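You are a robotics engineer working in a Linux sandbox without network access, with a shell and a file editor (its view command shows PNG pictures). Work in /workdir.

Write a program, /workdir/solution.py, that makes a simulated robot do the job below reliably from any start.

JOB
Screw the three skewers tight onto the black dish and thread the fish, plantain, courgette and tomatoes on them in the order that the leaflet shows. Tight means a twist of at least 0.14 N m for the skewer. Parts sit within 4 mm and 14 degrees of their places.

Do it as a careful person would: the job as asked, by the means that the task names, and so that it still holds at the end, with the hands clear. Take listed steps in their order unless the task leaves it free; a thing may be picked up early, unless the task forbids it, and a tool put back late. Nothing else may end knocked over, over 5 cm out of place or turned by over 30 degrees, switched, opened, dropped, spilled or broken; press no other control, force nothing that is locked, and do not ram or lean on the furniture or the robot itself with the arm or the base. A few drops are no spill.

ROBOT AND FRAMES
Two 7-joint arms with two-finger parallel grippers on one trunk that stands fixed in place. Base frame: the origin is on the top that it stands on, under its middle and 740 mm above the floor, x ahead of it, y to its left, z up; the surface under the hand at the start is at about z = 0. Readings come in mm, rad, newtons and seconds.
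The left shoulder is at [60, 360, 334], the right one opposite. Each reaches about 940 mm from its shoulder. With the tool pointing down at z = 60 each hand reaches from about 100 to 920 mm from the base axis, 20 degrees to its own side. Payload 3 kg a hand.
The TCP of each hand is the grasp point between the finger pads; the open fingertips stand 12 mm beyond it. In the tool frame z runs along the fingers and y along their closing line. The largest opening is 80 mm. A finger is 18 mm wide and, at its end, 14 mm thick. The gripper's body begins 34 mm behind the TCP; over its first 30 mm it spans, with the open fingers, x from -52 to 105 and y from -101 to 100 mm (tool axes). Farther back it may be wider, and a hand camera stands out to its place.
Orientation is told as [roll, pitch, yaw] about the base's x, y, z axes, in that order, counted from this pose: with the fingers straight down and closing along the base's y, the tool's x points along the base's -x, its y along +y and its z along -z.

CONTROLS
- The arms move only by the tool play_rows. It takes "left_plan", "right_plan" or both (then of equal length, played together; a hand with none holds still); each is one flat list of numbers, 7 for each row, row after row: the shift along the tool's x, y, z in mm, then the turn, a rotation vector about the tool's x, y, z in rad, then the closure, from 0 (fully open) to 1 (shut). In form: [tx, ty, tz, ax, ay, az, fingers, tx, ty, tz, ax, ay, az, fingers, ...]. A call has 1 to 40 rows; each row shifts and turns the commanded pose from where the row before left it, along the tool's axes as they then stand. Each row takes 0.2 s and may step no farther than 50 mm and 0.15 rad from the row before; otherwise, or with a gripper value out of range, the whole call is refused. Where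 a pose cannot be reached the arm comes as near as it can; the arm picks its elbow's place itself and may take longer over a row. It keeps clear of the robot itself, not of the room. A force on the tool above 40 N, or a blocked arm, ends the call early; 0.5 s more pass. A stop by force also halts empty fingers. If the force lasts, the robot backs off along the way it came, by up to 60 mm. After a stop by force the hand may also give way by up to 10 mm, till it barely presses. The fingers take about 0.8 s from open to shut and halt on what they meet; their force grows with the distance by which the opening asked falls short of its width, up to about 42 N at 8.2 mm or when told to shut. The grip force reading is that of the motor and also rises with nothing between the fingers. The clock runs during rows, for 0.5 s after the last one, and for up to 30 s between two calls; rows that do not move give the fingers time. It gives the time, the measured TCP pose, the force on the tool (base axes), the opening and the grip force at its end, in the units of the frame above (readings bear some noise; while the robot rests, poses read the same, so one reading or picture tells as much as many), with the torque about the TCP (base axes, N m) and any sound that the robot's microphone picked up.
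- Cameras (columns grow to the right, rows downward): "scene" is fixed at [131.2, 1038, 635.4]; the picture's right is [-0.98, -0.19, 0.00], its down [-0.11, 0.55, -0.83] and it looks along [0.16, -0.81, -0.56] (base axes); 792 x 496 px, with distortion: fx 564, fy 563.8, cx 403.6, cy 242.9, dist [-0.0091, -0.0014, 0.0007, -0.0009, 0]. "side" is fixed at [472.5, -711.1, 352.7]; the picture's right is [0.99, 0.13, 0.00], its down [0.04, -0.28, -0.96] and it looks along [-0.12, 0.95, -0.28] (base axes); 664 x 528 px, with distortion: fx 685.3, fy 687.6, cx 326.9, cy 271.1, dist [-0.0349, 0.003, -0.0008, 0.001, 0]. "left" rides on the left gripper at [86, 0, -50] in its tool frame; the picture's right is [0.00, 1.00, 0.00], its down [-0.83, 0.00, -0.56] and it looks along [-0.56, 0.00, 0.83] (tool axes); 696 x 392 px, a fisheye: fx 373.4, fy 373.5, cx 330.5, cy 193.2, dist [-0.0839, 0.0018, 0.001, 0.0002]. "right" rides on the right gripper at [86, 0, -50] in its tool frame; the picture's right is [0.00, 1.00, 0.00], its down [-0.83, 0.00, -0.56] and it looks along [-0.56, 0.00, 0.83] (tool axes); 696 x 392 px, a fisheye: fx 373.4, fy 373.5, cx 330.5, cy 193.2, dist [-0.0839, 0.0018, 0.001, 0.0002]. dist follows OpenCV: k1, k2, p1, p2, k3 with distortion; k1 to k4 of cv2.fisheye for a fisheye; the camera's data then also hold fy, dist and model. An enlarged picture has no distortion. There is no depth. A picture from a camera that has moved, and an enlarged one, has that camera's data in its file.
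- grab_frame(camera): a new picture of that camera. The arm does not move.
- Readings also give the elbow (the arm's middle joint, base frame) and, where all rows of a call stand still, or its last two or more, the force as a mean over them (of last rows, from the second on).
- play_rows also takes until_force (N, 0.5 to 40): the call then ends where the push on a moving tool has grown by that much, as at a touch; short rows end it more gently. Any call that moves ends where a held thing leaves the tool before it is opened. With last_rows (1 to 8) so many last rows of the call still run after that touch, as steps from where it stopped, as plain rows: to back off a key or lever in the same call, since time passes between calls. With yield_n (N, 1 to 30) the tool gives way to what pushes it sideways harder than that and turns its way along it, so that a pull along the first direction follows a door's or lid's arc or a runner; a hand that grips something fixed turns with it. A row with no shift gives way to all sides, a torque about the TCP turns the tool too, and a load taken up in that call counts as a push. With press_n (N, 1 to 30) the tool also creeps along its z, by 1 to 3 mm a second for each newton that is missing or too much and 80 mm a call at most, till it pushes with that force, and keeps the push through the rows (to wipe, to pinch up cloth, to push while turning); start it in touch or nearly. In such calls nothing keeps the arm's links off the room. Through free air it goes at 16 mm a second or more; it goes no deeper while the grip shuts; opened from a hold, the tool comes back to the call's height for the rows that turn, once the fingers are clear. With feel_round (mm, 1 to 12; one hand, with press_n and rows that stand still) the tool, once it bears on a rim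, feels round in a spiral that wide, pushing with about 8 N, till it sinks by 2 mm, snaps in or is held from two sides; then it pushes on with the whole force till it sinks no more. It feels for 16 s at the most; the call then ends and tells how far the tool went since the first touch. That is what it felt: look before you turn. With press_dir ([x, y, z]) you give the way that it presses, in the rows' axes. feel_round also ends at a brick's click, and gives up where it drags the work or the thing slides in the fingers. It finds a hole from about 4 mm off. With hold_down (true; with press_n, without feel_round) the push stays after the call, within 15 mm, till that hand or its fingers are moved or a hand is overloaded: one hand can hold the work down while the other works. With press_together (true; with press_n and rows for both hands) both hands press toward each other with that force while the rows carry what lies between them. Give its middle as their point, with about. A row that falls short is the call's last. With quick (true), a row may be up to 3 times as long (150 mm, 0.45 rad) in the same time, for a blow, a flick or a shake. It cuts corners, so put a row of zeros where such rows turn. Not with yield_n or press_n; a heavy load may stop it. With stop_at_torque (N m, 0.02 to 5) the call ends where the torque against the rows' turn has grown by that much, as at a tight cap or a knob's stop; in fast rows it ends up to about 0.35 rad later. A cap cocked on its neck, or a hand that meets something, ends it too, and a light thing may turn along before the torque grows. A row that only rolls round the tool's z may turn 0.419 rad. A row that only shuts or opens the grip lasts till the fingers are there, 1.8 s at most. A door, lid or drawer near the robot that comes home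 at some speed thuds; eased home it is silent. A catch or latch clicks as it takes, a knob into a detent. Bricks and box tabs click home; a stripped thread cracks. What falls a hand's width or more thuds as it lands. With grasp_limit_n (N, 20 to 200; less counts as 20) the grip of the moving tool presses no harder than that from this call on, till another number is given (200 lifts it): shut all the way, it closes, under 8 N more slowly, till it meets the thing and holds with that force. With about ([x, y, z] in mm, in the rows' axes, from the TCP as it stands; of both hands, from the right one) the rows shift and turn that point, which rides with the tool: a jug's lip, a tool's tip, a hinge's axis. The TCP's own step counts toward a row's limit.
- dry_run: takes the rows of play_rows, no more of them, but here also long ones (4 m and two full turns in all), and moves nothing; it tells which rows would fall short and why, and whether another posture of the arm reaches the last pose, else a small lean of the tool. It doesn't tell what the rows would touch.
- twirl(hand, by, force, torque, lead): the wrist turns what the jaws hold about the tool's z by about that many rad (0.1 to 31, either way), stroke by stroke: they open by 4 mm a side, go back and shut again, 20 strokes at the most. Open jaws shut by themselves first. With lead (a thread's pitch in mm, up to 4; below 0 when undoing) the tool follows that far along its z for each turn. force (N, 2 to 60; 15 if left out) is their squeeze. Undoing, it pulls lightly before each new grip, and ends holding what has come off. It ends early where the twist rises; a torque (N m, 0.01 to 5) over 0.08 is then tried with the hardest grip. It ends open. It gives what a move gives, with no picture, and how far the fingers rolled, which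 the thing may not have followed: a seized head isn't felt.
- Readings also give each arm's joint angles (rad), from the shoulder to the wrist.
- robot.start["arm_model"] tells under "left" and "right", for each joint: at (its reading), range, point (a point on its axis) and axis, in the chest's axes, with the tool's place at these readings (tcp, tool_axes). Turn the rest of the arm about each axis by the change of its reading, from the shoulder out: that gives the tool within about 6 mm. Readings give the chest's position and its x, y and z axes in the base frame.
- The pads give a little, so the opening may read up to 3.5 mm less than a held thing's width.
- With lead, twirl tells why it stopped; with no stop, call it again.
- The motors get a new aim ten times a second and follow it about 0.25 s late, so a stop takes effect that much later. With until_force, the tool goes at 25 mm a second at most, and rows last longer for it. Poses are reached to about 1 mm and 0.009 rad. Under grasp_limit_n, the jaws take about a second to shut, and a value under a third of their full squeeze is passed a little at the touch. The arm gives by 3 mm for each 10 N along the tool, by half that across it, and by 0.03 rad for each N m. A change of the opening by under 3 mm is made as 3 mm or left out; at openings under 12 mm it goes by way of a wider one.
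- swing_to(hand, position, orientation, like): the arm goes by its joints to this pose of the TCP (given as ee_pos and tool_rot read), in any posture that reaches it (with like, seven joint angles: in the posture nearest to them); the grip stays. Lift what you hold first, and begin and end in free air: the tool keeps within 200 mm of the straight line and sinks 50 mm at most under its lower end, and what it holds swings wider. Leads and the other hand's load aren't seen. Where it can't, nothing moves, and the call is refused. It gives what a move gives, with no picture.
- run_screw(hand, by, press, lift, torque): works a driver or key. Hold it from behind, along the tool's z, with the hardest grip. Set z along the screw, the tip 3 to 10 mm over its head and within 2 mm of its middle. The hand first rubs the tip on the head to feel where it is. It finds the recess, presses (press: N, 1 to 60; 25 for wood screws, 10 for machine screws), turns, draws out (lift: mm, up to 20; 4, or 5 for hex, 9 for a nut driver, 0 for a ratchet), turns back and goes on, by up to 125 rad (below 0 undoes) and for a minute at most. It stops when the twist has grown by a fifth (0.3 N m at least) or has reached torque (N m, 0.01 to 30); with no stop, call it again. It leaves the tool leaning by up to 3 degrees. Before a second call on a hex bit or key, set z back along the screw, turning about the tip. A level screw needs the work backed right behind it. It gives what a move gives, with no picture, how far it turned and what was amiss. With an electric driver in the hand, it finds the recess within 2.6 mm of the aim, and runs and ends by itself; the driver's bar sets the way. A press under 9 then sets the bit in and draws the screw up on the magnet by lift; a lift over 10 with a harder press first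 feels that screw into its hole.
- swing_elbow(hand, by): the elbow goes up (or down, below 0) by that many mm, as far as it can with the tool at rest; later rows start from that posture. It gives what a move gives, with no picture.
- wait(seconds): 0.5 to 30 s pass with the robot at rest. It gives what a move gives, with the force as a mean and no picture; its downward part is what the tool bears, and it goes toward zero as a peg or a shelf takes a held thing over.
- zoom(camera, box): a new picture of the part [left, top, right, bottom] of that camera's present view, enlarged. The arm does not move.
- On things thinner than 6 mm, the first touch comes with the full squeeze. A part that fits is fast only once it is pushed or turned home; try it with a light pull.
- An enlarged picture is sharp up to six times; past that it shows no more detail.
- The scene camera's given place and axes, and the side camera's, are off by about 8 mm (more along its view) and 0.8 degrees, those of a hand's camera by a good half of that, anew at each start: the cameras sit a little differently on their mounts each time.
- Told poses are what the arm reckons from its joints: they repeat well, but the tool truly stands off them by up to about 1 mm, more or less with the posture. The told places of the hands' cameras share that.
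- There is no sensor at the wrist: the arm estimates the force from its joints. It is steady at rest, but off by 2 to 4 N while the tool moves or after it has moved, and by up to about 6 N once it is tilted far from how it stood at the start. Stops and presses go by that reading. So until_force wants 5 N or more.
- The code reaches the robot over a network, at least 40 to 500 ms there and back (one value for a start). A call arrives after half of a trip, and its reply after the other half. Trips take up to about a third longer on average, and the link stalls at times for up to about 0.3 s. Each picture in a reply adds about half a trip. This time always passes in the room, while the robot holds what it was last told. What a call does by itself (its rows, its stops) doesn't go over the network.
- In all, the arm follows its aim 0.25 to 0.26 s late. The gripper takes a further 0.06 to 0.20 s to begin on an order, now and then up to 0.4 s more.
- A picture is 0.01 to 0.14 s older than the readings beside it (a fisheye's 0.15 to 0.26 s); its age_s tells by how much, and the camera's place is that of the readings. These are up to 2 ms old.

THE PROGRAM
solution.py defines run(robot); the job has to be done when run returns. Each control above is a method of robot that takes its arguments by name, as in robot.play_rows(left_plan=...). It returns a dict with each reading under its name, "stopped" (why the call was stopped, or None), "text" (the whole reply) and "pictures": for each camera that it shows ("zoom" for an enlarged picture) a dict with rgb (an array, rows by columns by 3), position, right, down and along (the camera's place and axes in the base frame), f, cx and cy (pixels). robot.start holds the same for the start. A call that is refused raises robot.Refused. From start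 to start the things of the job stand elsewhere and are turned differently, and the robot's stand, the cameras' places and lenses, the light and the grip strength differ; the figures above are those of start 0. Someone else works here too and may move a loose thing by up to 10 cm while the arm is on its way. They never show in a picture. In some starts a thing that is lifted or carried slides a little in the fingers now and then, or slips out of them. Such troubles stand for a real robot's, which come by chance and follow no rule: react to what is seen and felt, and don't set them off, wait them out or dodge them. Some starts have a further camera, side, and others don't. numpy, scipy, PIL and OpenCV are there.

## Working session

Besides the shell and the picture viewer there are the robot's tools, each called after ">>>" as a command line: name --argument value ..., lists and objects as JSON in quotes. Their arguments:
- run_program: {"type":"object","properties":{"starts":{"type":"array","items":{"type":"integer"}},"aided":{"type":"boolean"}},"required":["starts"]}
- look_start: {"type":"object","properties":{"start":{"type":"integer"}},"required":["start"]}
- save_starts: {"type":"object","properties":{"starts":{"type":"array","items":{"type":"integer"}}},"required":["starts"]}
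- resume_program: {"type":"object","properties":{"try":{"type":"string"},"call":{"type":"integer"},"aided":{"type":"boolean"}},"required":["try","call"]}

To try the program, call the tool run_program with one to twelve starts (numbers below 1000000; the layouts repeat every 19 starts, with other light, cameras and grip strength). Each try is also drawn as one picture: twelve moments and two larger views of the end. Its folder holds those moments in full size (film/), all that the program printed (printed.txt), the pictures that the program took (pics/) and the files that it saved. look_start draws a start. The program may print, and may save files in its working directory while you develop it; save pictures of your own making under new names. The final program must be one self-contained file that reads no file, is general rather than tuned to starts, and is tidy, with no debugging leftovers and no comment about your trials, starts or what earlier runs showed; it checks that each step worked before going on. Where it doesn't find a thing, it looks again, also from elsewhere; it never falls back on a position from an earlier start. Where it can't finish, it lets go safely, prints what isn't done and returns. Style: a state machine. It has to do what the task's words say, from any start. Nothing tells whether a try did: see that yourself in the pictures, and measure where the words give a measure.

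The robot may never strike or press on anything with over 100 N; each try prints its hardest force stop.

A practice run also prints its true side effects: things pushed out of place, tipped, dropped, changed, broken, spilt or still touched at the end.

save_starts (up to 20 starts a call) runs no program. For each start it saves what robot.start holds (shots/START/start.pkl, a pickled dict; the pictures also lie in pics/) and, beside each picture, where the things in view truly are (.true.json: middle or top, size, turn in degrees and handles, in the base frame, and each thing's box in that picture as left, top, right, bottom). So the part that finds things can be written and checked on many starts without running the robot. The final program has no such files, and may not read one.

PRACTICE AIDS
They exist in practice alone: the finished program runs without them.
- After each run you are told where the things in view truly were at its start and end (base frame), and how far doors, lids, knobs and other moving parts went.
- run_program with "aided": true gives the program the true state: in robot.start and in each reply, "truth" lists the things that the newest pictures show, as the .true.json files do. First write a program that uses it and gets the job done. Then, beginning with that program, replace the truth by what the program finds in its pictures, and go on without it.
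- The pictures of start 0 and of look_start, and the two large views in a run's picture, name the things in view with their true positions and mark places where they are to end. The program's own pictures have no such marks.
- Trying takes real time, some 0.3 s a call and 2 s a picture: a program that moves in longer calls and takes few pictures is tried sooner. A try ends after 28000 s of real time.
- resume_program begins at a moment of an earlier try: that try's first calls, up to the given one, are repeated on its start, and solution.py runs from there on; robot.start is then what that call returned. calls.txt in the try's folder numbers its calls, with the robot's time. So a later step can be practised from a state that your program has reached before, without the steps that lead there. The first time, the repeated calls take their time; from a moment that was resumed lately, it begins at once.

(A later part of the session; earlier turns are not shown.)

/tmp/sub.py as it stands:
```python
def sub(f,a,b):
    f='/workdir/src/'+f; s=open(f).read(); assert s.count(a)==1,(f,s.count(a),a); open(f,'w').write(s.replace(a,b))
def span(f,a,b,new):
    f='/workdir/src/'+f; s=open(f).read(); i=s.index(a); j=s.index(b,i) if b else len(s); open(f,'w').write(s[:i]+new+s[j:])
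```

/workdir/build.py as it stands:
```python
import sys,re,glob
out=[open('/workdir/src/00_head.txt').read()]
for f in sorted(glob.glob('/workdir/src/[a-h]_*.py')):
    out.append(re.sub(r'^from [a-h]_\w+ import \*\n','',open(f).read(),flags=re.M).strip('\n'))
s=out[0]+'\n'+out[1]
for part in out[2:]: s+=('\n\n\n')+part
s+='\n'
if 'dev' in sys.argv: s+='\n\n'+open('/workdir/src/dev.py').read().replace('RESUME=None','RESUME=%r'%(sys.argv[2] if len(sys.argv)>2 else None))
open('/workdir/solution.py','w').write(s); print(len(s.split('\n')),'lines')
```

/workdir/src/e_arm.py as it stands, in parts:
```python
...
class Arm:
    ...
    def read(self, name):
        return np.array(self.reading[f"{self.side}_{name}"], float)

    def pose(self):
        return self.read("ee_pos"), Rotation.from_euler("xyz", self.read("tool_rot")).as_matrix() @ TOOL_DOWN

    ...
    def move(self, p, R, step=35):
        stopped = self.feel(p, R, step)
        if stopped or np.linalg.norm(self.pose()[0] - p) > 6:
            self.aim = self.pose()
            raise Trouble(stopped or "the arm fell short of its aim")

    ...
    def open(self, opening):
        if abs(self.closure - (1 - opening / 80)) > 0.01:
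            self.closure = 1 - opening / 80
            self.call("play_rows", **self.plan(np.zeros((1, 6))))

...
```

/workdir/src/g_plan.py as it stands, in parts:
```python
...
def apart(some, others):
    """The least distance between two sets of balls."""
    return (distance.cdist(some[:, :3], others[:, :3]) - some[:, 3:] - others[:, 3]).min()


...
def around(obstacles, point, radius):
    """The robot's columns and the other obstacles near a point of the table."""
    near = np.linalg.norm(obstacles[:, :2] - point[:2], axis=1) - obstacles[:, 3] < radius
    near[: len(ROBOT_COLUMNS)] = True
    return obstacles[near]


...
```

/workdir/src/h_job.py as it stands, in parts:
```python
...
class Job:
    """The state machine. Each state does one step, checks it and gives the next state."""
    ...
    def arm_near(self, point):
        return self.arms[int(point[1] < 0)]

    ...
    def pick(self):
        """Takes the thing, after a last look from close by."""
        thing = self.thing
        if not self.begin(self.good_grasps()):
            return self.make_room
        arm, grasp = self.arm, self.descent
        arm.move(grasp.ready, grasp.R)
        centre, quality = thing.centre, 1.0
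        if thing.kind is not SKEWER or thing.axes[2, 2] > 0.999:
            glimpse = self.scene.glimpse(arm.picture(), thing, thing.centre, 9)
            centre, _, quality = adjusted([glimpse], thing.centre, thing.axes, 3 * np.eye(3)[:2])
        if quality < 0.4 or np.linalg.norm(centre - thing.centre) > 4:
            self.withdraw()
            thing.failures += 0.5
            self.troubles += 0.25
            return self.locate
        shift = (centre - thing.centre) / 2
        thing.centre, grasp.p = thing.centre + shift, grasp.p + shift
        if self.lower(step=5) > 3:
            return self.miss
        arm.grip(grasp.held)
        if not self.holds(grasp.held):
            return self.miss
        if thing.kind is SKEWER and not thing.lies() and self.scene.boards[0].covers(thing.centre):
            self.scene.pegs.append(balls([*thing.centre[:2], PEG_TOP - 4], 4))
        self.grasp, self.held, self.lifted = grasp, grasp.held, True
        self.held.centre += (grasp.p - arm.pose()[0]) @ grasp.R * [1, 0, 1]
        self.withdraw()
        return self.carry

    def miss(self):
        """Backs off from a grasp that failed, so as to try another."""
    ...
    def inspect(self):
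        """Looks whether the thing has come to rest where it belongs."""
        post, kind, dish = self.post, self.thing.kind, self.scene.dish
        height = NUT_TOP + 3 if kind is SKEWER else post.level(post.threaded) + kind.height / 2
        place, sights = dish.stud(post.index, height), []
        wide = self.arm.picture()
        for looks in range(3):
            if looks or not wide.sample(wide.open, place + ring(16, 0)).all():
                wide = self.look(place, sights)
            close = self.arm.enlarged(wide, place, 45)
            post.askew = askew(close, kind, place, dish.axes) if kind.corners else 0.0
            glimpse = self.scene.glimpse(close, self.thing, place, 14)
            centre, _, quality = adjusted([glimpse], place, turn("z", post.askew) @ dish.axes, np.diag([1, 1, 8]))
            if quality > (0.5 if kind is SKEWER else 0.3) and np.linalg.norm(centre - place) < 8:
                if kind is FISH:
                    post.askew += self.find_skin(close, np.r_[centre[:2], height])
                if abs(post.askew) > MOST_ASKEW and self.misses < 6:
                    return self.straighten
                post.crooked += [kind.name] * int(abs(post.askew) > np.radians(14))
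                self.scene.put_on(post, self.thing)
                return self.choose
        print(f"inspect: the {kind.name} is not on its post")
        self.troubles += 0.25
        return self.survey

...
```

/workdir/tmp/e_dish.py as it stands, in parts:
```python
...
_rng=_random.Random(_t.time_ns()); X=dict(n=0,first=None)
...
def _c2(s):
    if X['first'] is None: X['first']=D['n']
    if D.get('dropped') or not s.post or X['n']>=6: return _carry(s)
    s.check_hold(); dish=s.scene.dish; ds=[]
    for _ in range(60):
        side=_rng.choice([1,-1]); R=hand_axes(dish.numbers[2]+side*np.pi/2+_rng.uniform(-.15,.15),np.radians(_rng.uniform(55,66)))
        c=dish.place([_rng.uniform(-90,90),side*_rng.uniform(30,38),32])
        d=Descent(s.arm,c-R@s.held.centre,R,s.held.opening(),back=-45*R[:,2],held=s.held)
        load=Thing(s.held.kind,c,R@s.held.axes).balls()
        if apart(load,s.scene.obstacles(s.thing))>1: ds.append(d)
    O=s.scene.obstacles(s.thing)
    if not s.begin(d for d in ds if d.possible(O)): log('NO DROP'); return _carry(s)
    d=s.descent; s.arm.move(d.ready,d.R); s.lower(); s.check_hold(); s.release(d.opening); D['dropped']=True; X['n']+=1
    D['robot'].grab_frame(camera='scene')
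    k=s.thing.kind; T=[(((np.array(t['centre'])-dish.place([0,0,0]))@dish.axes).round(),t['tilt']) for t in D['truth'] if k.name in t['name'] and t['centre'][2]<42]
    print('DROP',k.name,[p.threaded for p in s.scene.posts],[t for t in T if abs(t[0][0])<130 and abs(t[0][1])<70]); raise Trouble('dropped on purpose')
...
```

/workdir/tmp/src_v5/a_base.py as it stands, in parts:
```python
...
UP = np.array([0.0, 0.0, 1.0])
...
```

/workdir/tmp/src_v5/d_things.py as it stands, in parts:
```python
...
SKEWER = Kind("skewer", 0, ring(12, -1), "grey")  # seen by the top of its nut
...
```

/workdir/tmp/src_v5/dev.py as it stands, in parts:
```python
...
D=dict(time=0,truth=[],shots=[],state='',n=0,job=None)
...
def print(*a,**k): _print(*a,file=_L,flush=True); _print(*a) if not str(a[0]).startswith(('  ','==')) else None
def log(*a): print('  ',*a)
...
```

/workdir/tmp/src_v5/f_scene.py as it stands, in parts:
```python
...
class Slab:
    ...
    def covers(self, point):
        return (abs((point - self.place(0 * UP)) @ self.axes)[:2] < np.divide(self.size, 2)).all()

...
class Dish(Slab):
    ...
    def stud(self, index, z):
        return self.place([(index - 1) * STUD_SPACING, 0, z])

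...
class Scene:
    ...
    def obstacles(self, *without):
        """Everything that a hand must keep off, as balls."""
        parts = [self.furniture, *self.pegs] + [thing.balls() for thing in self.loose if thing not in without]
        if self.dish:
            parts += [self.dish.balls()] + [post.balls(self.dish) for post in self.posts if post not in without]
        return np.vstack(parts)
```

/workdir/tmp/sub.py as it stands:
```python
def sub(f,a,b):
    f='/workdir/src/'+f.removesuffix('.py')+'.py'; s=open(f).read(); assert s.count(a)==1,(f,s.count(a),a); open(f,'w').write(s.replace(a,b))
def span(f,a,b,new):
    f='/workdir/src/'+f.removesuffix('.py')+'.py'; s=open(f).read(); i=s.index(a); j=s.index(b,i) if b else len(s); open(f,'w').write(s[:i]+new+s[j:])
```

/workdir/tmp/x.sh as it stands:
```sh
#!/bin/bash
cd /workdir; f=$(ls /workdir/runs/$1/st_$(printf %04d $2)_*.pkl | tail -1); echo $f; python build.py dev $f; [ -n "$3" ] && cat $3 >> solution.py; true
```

```bash
cd /workdir && cat > tmp/ins.py <<'E'
import glob,re,numpy as np,collections
rows=[]
for f in sorted(glob.glob('/workdir/runs/0[5-9]*/log.txt')):
    if int(f.split('/')[3][:3])<60: continue
    prev='';k=0
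    for l in open(f):
        if l.startswith('== '):
            st=l.split()[4]
            if st!='inspect': prev=st
            k=0
        m=re.match(r'   inspect (\w+) \[(.*?)\] d \[(.*?)\] .* q ([\d.]+) \|\| err \[(.*?)\]',l)
        if m:
            d=np.array(m[3].split(),float); e=np.array(m[5].split(),float); k+=1
            rows.append((m[1],float(m[4]),d,np.linalg.norm(e-d)<12,prev,k,f.split('/')[3]))
for kind in 'fish plantain courgette tomato skewer'.split():
    T=[r for r in rows if r[0]==kind and r[3]]; F=[r for r in rows if r[0]==kind and not r[3]]
    print(kind,len(T),len(F)); 
    if T:
        print('  true q pct',np.percentile([r[1] for r in T],[0,2,5,10,25,50]).round(2),' |dxy|',np.percentile([np.linalg.norm(r[2][:2]) for r in T],[50,90,98,100]).round(1),'dz',np.percentile([r[2][2] for r in T],[0,2,50,98,100]).round(1))
    print('  true low',[(r[1],r[5]) for r in T if r[1]<0.5])
    print('  false',sorted([(r[1],r[2].tolist(),r[6]) for r in F if r[1]>0.1],reverse=True)[:8])
E
python tmp/ins.py
```

```text
fish 117 81
  true q pct [0.33 0.47 0.6  0.65 0.71 0.79]  |dxy| [1.6 2.5 3.  3.7] dz [-4.5 -3.9 -1.2  7.2 10.1]
  true low [(0.45, 1), (0.33, 1), (0.4, 1)]
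  false [(0.83, [-0.4, 0.4, -21.4], '083_start1083'), (0.31, [-0.0, -1.2, -18.7], '083_start1083'), (0.26, [-1.8, -0.2, -15.2], '083_start1083'), (0.24, [-1.0, 7.0, 1.8], '070_start154'), (0.17, [-0.7, -2.4, 13.4], '070_start154')]
plantain 116 69
  true q pct [0.26 0.44 0.5  0.6  0.73 0.88]  |dxy| [1.4 2.7 3.5 5.6] dz [ 0.3  1.4  3.4  6.  18.7]
  true low [(0.27, 1), (0.47, 2), (0.48, 1), (0.26, 1), (0.42, 2), (0.47, 1)]
  false [(0.32, [-4.0, -1.0, -5.8], '083_start1083'), (0.31, [5.3, -3.9, 19.3], '071_start164'), (0.29, [-3.7, -1.3, -1.5], '074_start171'), (0.26, [1.1, -3.0, -4.1], '070_start156'), (0.25, [3.1, -3.9, -3.2], '080_start173'), (0.25, [1.1, -2.6, -5.9], '080_start173'), (0.23, [2.9, -1.3, -2.8], '074_start171'), (0.22, [1.7, -0.9, -6.4], '071_start164')]
courgette 110 48
  true q pct [0.7  0.75 0.8  0.82 0.85 0.9 ]  |dxy| [1.6 2.6 3.1 3.3] dz [0.7 1.7 3.8 5.8 6.3]
  true low []
  false [(0.28, [1.9, -2.6, 16.4], '070_start156'), (0.25, [0.4, -1.6, 13.5], '074_start175'), (0.24, [-0.3, 1.0, 6.1], '074_start172'), (0.23, [-5.7, 1.1, 7.0], '071_start159'), (0.2, [-1.0, -1.8, 0.9], '074_start175'), (0.15, [4.3, 0.3, -10.8], '070_start156'), (0.15, [2.8, -0.1, 1.1], '083_start1083'), (0.15, [1.1, 0.1, 13.4], '071_start159')]
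tomato 109 96
  true q pct [0.62 0.74 0.83 0.84 0.86 0.88]  |dxy| [1.4 2.6 3.  3.8] dz [-0.9 -0.5  2.2  5.9  6.6]
  true low []
  false [(0.19, [1.1, 0.1, 9.5], '070_start153')]
skewer 5 96
  true q pct [0.83 0.83 0.83 0.84 0.85 0.88]  |dxy| [1.7 2.1 2.3 2.3] dz [-5.4 -4.8  1.8  3.2  3.2]
  true low []
  false [(0.77, [-5.8, 4.9, 69.5], '074_start172'), (0.7, [1.9, 0.8, -24.3], '074_start176'), (0.65, [-2.1, 0.0, -21.1], '071_start162'), (0.64, [1.4, -0.9, -17.8], '070_start156'), (0.63, [0.7, 1.3, -20.7], '066_start133'), (0.62, [0.0, -1.6, -20.4], '061_start121'), (0.62, [-1.3, -1.2, -19.9], '074_start171'), (0.62, [-1.7, 0.5, -20.9], '071_start162')]
```

```bash
cd /workdir && cat >> tmp/ins.py <<'E'
print([(r[0],r[1],r[2].tolist()) for r in rows if not r[3] and np.linalg.norm(r[2])<8 and r[1]>0.25])
E
python tmp/ins.py | tail -1; cd tmp; python - <<'E'
from sub import *
sub('h_job','if quality > (0.5 if kind is SKEWER else 0.3) and','if quality > (0.3 if self.lifted else 0.45) and')
sub('h_job','''"""Looks whether the thing has come to rest where it belongs."""''','''"""Looks whether the thing has come to rest where it belongs; one that was lost on the way must show well."""''')
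s=open('e_dish.py').read()
s=s.replace("if apart(load,s.scene.obstacles(s.thing))>1: ds.append(d)","if min(apart(load+np.r_[u*(d.ready-d.p),0],around(s.scene.obstacles(s.thing),c,80)) for u in (0,.25,.5,.75,1))>2: ds.append(d)")
s=s.replace("side*_rng.uniform(30,38),32]","side*_rng.uniform(28,38),_rng.uniform(32,42)]").replace('range(60)','range(150)')
open('e_dish.py','w').write(s)
E
cd ..; grep '== .* choose' runs/080_start1034/log.txt | tail -8; tmp/x.sh 080_start1083 654 tmp/e_dish.py
```

```text
[('plantain', 0.26, [1.1, -3.0, -4.1]), ('plantain', 0.29, [-3.7, -1.3, -1.5]), ('skewer', 0.27, [-1.3, 2.2, -3.1]), ('plantain', 0.32, [-4.0, -1.0, -5.8])]
== #581 t=1074 cpu=23 choose left ('plantain', array([198.,  14.,  11.]), 1)
== #627 t=1135 cpu=25 choose right ('tomato', array([ 311., -368.,   26.]), 2)
== #664 t=1185 cpu=27 choose right ('courgette', array([ 193., -447.,    9.]), 0)
== #700 t=1231 cpu=28 choose right ('plantain', array([182., 164.,  11.]), 2)
== #739 t=1305 cpu=31 choose left ('fish', array([512., -76.,  16.]), 1)
== #791 t=1375 cpu=33 choose left ('fish', array([509., -70.,  13.]), 1)
== #821 t=1426 cpu=34 choose right ('tomato', array([512., -77.,  13.]), 0)
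== #863 t=1476 cpu=36 choose right ('tomato', array([513., -76.,  14.]), 0)
/workdir/runs/080_start1083/st_0654_locate.pkl
2244 lines
```

>>> resume_program --try "080_start1083" --call 654 --aided true

```text
start 1083: the program ran to its end; ended at 1552 s after 276 calls; force stops 0; side effects: none; picture: runs/084_start1083/film.png
truly, at the start (base frame, mm): skewer dish middle [351.0, 189.0, 15.0], turned -87.0 degrees; plantain slice middle [210.0, 182.0, 11.0], turned -19.0 degrees; fish chunk middle [332.0, 566.0, 25.0], turned -36.0 degrees; courgette slice middle [547.0, -141.0, 9.0], turned 56.0 degrees; cherry tomato middle [177.0, -16.0, 14.0], turned -35.0 degrees; courgette slice middle [250.0, -138.0, 9.0], turned 88.0 degrees; cherry tomato middle [476.0, 126.0, 14.0], turned -15.0 degrees; plantain slice middle [180.0, 246.0, 11.0], turned 16.0 degrees; fish chunk middle [225.0, 442.0, 25.0], turned -53.0 degrees; fish chunk middle [210.0, 583.0, 25.0], turned -78.0 degrees; courgette slice middle [516.0, 60.0, 9.0], turned 60.0 degrees; cherry tomato middle [455.0, 185.0, 14.0], turned 117.0 degrees; plantain slice middle [388.0, 398.0, 23.0], turned -11.0 degrees; skewer middle [322.0, -184.0, 85.0], turned -85.0 degrees; skewer middle [396.0, -178.0, 85.0], turned -85.0 degrees; skewer middle [471.0, -172.0, 85.0], turned -85.0 degrees
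truly, at the end (base frame, mm): skewer dish middle [361.0, 186.0, 15.0], turned -84.0 degrees; plantain slice middle [359.0, 198.0, 92.0], turned -13.0 degrees; fish chunk middle [367.0, 125.0, 49.0], turned -89.0 degrees; courgette slice middle [353.0, 273.0, 91.0], turned 100.0 degrees; cherry tomato middle [354.0, 273.0, 113.0], turned 58.0 degrees; courgette slice middle [367.0, 124.0, 70.0], turned 46.0 degrees; cherry tomato middle [367.0, 125.0, 92.0], turned -18.0 degrees; plantain slice middle [367.0, 124.0, 117.0], turned 59.0 degrees; fish chunk middle [360.0, 199.0, 115.0], turned -86.0 degrees; fish chunk middle [353.0, 273.0, 70.0], turned -79.0 degrees; courgette slice middle [360.0, 199.0, 45.0], turned 63.0 degrees; cherry tomato middle [359.0, 199.0, 67.0], turned 19.0 degrees; plantain slice middle [353.0, 273.0, 47.0], turned -87.0 degrees; skewer middle [360.0, 199.0, 91.0], turned -51.0 degrees; skewer middle [353.0, 273.0, 91.0], turned 68.0 degrees; skewer middle [367.0, 124.0, 91.0], turned -51.0 degrees
DROP plantain [3, 3, 3] [(array([65., 35., 17.]), 0)]
carry: dropped on purpose
inspect: the plantain is not on its post
thread: the plantain does not go over the tip
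RECOVERED plantain troubles 1.5
```

```bash
cd /workdir && grep -v '^   eased' runs/084_start1083/log.txt | cut -c1-200 | sed -n 20,125p
```

```text
   inspect plantain [353.7 124.5 105.5] d [ -1.2  -0.4 -11.5] tilt 0 yaw -102 q 0.26 || err [  3.7 -73.5  13.5] tilt 0 yaw -15.0
inspect: the plantain is not on its post
   TRUTH inspect [([354.0, 124.0, 49.0], -91.0, 0), ([354.0, 123.0, 70.0], 44.0, 0), ([354.0, 124.0, 92.0], -20.0, 0), ([354.0, 124.0, 91.0], -54.0, 0)]
== #697 t=1210 cpu=4 survey left ('plantain', array([180., 247.,  11.]), 2)
   dish [348.54 198.76   4.76] d [-0.42  1.79 -0.  ] q 0.36
   [('plan', 389, 134), ('fish', 224, 442), ('toma', 176, -17)]
== #724 t=1247 cpu=6 choose right 
== #724 t=1247 cpu=6 locate right ('plantain', array([389., 134.,  17.]), 2)
   fit 2 [387.9 134.4  19.2] tilt 2 yaw 49 q 0.68 || err [-1.1 -0.6  2.2] tilt 0 yaw 122.0
   resting_pose plantain [387.3 134.4  16.5] d [-0.5  0.   0. ] tilt 0 yaw 47 q 0.58 || err [-1.7 -0.6 -0.5] tilt 0 yaw 122.0
== #732 t=1258 cpu=7 pick right ('plantain', array([387., 134.,  17.]), 2)
   descent right [391. 135.  29.] yaw 2 lean 59 roll -0 (array([-9. ,  0. ,  9.5]), array([ 0.86, -0.  , -0.52]))
   pick plantain [389.7 135.1  16.5] d [2.4 0.7 0. ] tilt 0 yaw 47 q 0.52 || err [ 0.7  0.1 -0.5] tilt 0 yaw 122.0
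   #739 play_rows {'until_force': 8} [391.7, 134.3, 28.5] F [3.2, 0.9, -2.2] Tz 0.15 op 48.4 0.0  
   #740 play_rows {'grasp_limit_n': 20} [391.9, 134.2, 28.6] F [3.3, 0.7, -2.1] Tz 0.13 op 38.4 20.3  
== #742 t=1284 cpu=13 carry right ('plantain', array([389., 135.,  17.]), 2)
   descent right [354. 122. 134.] yaw -60 lean 59 roll -0 (array([-8.6,  0. ,  9.1]), array([ 0.86, -0.  , -0.52]))
== #744 t=1287 cpu=13 align right ('plantain', array([389., 135.,  17.]), 2)
   dish [360.85 197.9    4.82] d [12.32 -0.86  0.06] q 0.66
   dish [360.57 198.25   4.82] d [-0.28  0.35 -0.  ] q 0.82
== #751 t=1294 cpu=13 thread right ('plantain', array([389., 135.,  17.]), 2)
   #755 play_rows {'until_force': 6} [370.1, 123.0, 187.9] F [1.4, 0.0, -1.4] Tz 0.19 op 37.2 21.0 stopped in row 8 (right hand): the force on the tool changed by as much as was asked; the commanded p
   depth -2.3 off [0.2 0.7] STOP
   #758 play_rows {'until_force': 6} [368.1, 125.0, 188.6] F [1.1, 1.1, -0.9] Tz 0.15 op 37.2 21.1 stopped in row 7 (right hand): the force on the tool changed by as much as was asked; the commanded p
   depth -3.0 off [-1.8  2.7] STOP
   #761 play_rows {'until_force': 6} [371.8, 119.6, 186.1] F [1.0, 0.2, -0.8] Tz 0.12 op 37.2 20.7 stopped in row 10 (right hand): the force on the tool changed by as much as was asked; the commanded 
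   depth -0.5 off [ 1.9 -2.7] STOP
   #765 play_rows {'until_force': 6} [366.2, 122.2, 188.2] F [1.5, 0.4, -1.2] Tz 0.06 op 37.2 20.7 stopped in row 7 (right hand): the force on the tool changed by as much as was asked; the commanded p
   depth -2.6 off [-3.7 -0.1] STOP
   #768 play_rows {'until_force': 6} [373.4, 122.9, 187.1] F [0.8, -0.4, -1.6] Tz -0.04 op 37.2 20.4 stopped in row 9 (right hand): the force on the tool changed by as much as was asked; the commanded
   depth -1.5 off [3.4 0.5] STOP
   #771 play_rows {'until_force': 6} [369.0, 118.9, 186.6] F [1.5, 0.6, -2.0] Tz 0.11 op 37.2 20.9 stopped in row 9 (right hand): the force on the tool changed by as much as was asked; the commanded p
   depth -1.0 off [-1.  -3.5] STOP
   #775 play_rows {'until_force': 6} [371.5, 125.9, 188.2] F [1.9, 1.3, -1.9] Tz 0.25 op 37.2 20.5 stopped in row 8 (right hand): the force on the tool changed by as much as was asked; the commanded p
   depth -2.6 off [1.6 3.6] STOP
thread: the plantain does not go over the tip
== #776 t=1327 cpu=13 set_down right ('plantain', array([389., 135.,  17.]), 2)
   descent right [512.  76.  28.] yaw -105 lean 45 roll -0 (array([-8.6,  0. ,  9.1]), array([ 0.86, -0.  , -0.52]))
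   #782 play_rows {'until_force': 6} [511.6, 76.0, 25.7] F [1.5, 0.8, 0.1] Tz 0.02 op 37.2 20.3  
== #785 t=1343 cpu=14 choose right ('plantain', array([512.,  76.,  13.]), 2)
== #785 t=1343 cpu=14 locate right ('plantain', array([512.,  76.,  13.]), 2)
   fit 2 [513.2  80.7  11.7] tilt 3 yaw 9 q 0.77 || err [0.2 0.7 0.7] tilt 0 yaw 8.0
   resting_pose plantain [513.4  80.3  10.5] d [ 0.2 -0.4  0. ] tilt 0 yaw 8 q 0.72 || err [ 0.4  0.3 -0.5] tilt 0 yaw 8.0
== #794 t=1352 cpu=14 pick right ('plantain', array([513.,  80.,  11.]), 2)
   descent right [513.  80.  17.] yaw 38 lean -0 roll 0 (array([0., 0., 6.]), array([-0., -0., -1.]))
   pick plantain [513.7  82.1  10.5] d [0.3 1.8 0. ] tilt 0 yaw 8 q 0.54 || err [ 0.7  2.1 -0.5] tilt 0 yaw 8.0
   #801 play_rows {'until_force': 8} [513.1, 81.4, 16.5] F [1.4, 2.1, -2.2] Tz 0.03 op 56.0 0.0  
   #802 play_rows {'grasp_limit_n': 20} [513.2, 81.4, 16.7] F [1.4, 2.2, -2.1] Tz 0.05 op 39.1 20.7  
== #804 t=1369 cpu=15 carry right ('plantain', array([514.,  81.,  11.]), 2)
   descent right [368. 125. 134.] yaw 90 lean -0 roll -0 (array([-0.1,  0. ,  6.2]), array([-0., -0., -1.]))
== #806 t=1371 cpu=15 align right ('plantain', array([514.,  81.,  11.]), 2)
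   dish [359.96 198.43   4.81] d [-0.61  0.17 -0.  ] q 0.65
   dish [360.13 198.43   4.81] d [ 0.17  0.01 -0.  ] q 0.73
== #812 t=1376 cpu=15 thread right ('plantain', array([514.,  81.,  11.]), 2)
   #814 play_rows {'until_force': 6} [367.6, 125.2, 168.1] F [1.6, 0.8, -2.0] Tz -0.02 op 39.1 20.4  
   depth 11.6 off [0.4 0. ] 
   #815 play_rows {'until_force': 6} [367.2, 125.1, 133.0] F [1.2, 1.9, -1.5] Tz 0.16 op 39.1 20.1  
   depth 46.7 off [-0.  -0.1] 
== #818 t=1388 cpu=15 inspect right ('plantain', array([514.,  81.,  11.]), 2)
   askew 2 dish -84 err [0.2 1.3 0. ] tilt 0 yaw 59.0
   inspect plantain [366.5 122.4 122.6] d [-0.7 -2.9  5.6] tilt 0 yaw -82 q 0.62 || err [-0.5 -1.6  5.6] tilt 0 yaw 59.0
RECOVERED plantain troubles 1.5
   TRUTH inspect [([367.0, 125.0, 49.0], -89.0, 0), ([367.0, 124.0, 70.0], 46.0, 0), ([367.0, 125.0, 92.0], -18.0, 0), ([367.0, 124.0, 117.0], 59.0, 0), ([367.0, 124.0, 91.0], -51.0, 0)]
== #822 t=1389 cpu=15 choose right ('plantain', array([514.,  81.,  11.]), 2)
== #823 t=1395 cpu=15 locate left ('tomato', array([176., -17.,  18.]), 0)
   fit 2 [176.  -14.8  13.7] tilt 1 yaw 1 q 0.92 || err [-1.   1.2 -0.3] tilt 0 yaw -35.0
   resting_pose tomato [176.  -14.9  14. ] d [ 0.  -0.1  0. ] tilt 0 yaw 1 q 0.92 || err [-1.   1.1 -0. ] tilt 0 yaw -35.0
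== #831 t=1411 cpu=16 pick left ('tomato', array([176., -15.,  14.]), 0)
   descent left [176. -15.  16.] yaw -59 lean 15 roll 0 (array([-0.5, -0. ,  1.9]), array([ 0.26,  0.  , -0.97]))
   pick tomato [176.8 -14.5  14. ] d [0.8 0.4 0. ] tilt 0 yaw 1 q 0.95 || err [-0.2  1.5 -0. ] tilt 0 yaw -35.0
   #838 play_rows {'until_force': 8} [176.9, -14.3, 15.7] F [0.0, -0.5, 2.4] Tz -0.05 op 46.6 0.1  
   no descent
   NO DROP
== #847 t=1440 cpu=21 carry left ('tomato', array([176., -15.,  14.]), 0)
   descent left [353. 272. 134.] yaw 36 lean 15 roll 0 (array([-0.5, -0. ,  1.5]), array([ 0.26,  0.  , -0.97]))
== #849 t=1447 cpu=21 align left ('tomato', array([176., -15.,  14.]), 0)
   dish [359.54 199.27   4.81] d [-0.59  0.84 -0.  ] q 0.84
   dish [359.56 199.25   4.81] d [ 0.02 -0.02  0.  ] q 0.87
== #855 t=1452 cpu=21 thread left ('tomato', array([176., -15.,  14.]), 0)
   slide 0.5 grip 31.1 1.6 err [-1.3 -0.4 -0.2] tilt 0 yaw 59.0
   #859 play_rows {'until_force': 6} [352.3, 272.4, 168.7] F [-0.7, 0.1, 0.9] Tz 0.16 op 31.1 1.6  
   depth 9.8 off [-0.2  0.1] 
   slide 0.3 grip 31.1 1.5 err [-0.6 -0.6  0.3] tilt 0 yaw 59.0
   #862 play_rows {'until_force': 6} [352.8, 272.1, 134.5] F [-2.6, -1.9, 0.6] Tz 0.12 op 31.1 2.4  
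   depth 44.0 off [ 0.3 -0.2] 
== #865 t=1468 cpu=21 inspect left ('tomato', array([176., -15.,  14.]), 0)
   inspect tomato [352.1 273.4 115.9] d [-0.5  1.   2.4] tilt 0 yaw -85 q 0.88 || err [-1.9  0.4  2.9] tilt 0 yaw 58.0
   TRUTH inspect [([353.0, 273.0, 91.0], 100.0, 0), ([354.0, 273.0, 113.0], 58.0, 0), ([353.0, 273.0, 70.0], -79.0, 0), ([353.0, 273.0, 47.0], -87.0, 0), ([353.0, 273.0, 91.0], 68.0, 0)]
== #869 t=1469 cpu=21 choose left ('tomato', array([176., -15.,  14.]), 0)
== #869 t=1469 cpu=21 locate left ('fish', array([224., 442.,  30.]), 1)
   fit 2 [224.4 442.2  22.5] tilt 4 yaw 38 q 0.87 || err [-0.6  0.2 -2.5] tilt 0 yaw -53.0
   resting_pose fish [224.9 442.6  24.5] d [0.5 0.4 0. ] tilt 0 yaw 38 q 0.88 || err [-0.1  0.6 -0.5] tilt 0 yaw -53.0
   fit 3 [224.8 442.4  23.4] tilt 1 yaw 128 q 0.89 || err [-0.2  0.4 -1.6] tilt 0 yaw -53.0
   resting_pose fish [224.9 442.5  24.5] d [0.2 0.  0. ] tilt 0 yaw 128 q 0.85 || err [-0.1  0.5 -0.5] tilt 0 yaw -53.0
   fit 4 [224.5 442.4  23.1] tilt 0 yaw 38 q 0.87 || err [-0.5  0.4 -1.9] tilt 0 yaw -53.0
   resting_pose fish [224.7 442.5  24.5] d [0.1 0.1 0. ] tilt 0 yaw 38 q 0.81 || err [-0.3  0.5 -0.5] tilt 0 yaw -53.0
== #886 t=1488 cpu=23 pick left ('fish', array([225., 442.,  25.]), 1)
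   descent left [225. 442.  34.] yaw 38 lean 45 roll -0 (array([-6.4, -0. ,  6.4]), array([ 0.71, -0.  , -0.71]))
   pick fish [224.1 442.3  24.5] d [-0.5 -0.2  0. ] tilt 0 yaw -52 q 0.86 || err [-0.9  0.3 -0.5] tilt 0 yaw -53.0
   #893 play_rows {'until_force': 8} [224.6, 442.2, 33.5] F [-4.9, -1.5, 0.4] Tz 0.2 op 49.0 0.1  
   no descent
   NO DROP
== #901 t=1511 cpu=25 carry left ('fish', array([224., 442.,  25.]), 1)
   descent left [359. 199. 134.] yaw 5 lean 45 roll -0 (array([-6.2, -0. ,  6.1]), array([ 0.71, -0.  , -0.71]))
== #903 t=1516 cpu=25 align left ('fish', array([224., 442.,  25.]), 1)
   dish [359.73 199.13   4.81] d [ 0.17 -0.12  0.  ] q 0.81
```

```bash
cd /workdir/tmp; python - <<'E'
from sub import *
sub('h_job','''        self.held.centre += (grasp.p - arm.pose()[0]) @ grasp.R * [1, 0, 1]
''','''        self.held.centre += (grasp.p - arm.pose()[0]) @ grasp.R * [1, 0, 1]
        if self.scene.dish.covers(thing.centre) and thing.kind is not SKEWER:
            for share in (1 / 8, 1):  # steeply at first, so as not to drag the dish by its rim
                arm.move(grasp.p + share * (grasp.ready - grasp.p) + 10 * UP, grasp.R, 6)
''')
s=open('e_dish.py').read()
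s+='''
_eff=Job.effort
Job.effort=lambda s,o: _eff(s,o)+(0 if D.get('dropped') else 3*(o[0] is s.arm_near(s.scene.dish.stud(1,0))))
'''
open('e_dish.py','w').write(s)
E
cd ..; tmp/x.sh 080_start1034 664 tmp/e_dish.py
```

```text
/workdir/runs/080_start1034/st_0664_locate.pkl
2247 lines
```

>>> resume_program --try "080_start1034" --call 664 --aided true

```text
start 1034: the program ran to its end; ended at 1947 s after 474 calls; force stops 0; side effects: none; picture: runs/085_start1034/film.png
truly, at the start (base frame, mm): skewer dish middle [362.0, -108.0, 15.0], turned -84.0 degrees; plantain slice middle [197.0, 13.0, 11.0], turned 159.0 degrees; fish chunk middle [166.0, 286.0, 13.0], turned -40.0 degrees; courgette slice middle [418.0, -515.0, 9.0], turned 65.0 degrees; cherry tomato middle [311.0, -368.0, 26.0], turned -125.0 degrees; courgette slice middle [193.0, -447.0, 9.0], turned 138.0 degrees; cherry tomato middle [503.0, -448.0, 14.0], turned 64.0 degrees; plantain slice middle [389.0, 141.0, 23.0], turned -166.0 degrees; fish chunk middle [274.0, 126.0, 25.0], turned 3.0 degrees; fish chunk middle [402.0, 296.0, 25.0], turned -39.0 degrees; courgette slice middle [479.0, -207.0, 9.0], turned 174.0 degrees; cherry tomato middle [182.0, -353.0, 14.0], turned -61.0 degrees; plantain slice middle [181.0, 164.0, 11.0], turned 131.0 degrees; skewer middle [280.0, -445.0, 85.0], turned -90.0 degrees; skewer middle [355.0, -445.0, 85.0], turned -90.0 degrees; skewer middle [430.0, -445.0, 85.0], turned -90.0 degrees
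truly, at the end (base frame, mm): skewer dish middle [362.0, -107.0, 15.0], turned -85.0 degrees; plantain slice middle [362.0, -95.0, 92.0], turned -15.0 degrees; fish chunk middle [362.0, -95.0, 115.0], turned -87.0 degrees; courgette slice middle [368.0, -170.0, 70.0], turned -179.0 degrees; cherry tomato middle [369.0, -169.0, 92.0], turned -156.0 degrees; courgette slice middle [354.0, -21.0, 91.0], turned -91.0 degrees; cherry tomato middle [362.0, -95.0, 67.0], turned 96.0 degrees; plantain slice middle [354.0, -20.0, 47.0], turned -156.0 degrees; fish chunk middle [368.0, -169.0, 49.0], turned -83.0 degrees; fish chunk middle [355.0, -20.0, 70.0], turned -85.0 degrees; courgette slice middle [361.0, -95.0, 45.0], turned -160.0 degrees; cherry tomato middle [355.0, -20.0, 113.0], turned -106.0 degrees; plantain slice middle [368.0, -170.0, 117.0], turned 130.0 degrees; skewer middle [368.0, -170.0, 91.0], turned -102.0 degrees; skewer middle [354.0, -20.0, 91.0], turned -27.0 degrees; skewer middle [361.0, -95.0, 91.0], turned -43.0 degrees
DROP plantain [3, 3, 3] [(array([43., 25., 17.]), 0)]
carry: dropped on purpose
inspect: the plantain is not on its post
RECOVERED plantain troubles 1.25
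DROP fish [3, 3, 4] [(array([-27., -23.,  19.]), 0)]
carry: dropped on purpose
inspect: the fish is not on its post
make_room: there is no way to the fish
RECOVERED tomato troubles 2.25
DROP fish [4, 3, 4] [(array([ 82., -38.,  24.]), 28)]
carry: dropped on purpose
inspect: the fish is not on its post
RECOVERED fish troubles 1.5
```

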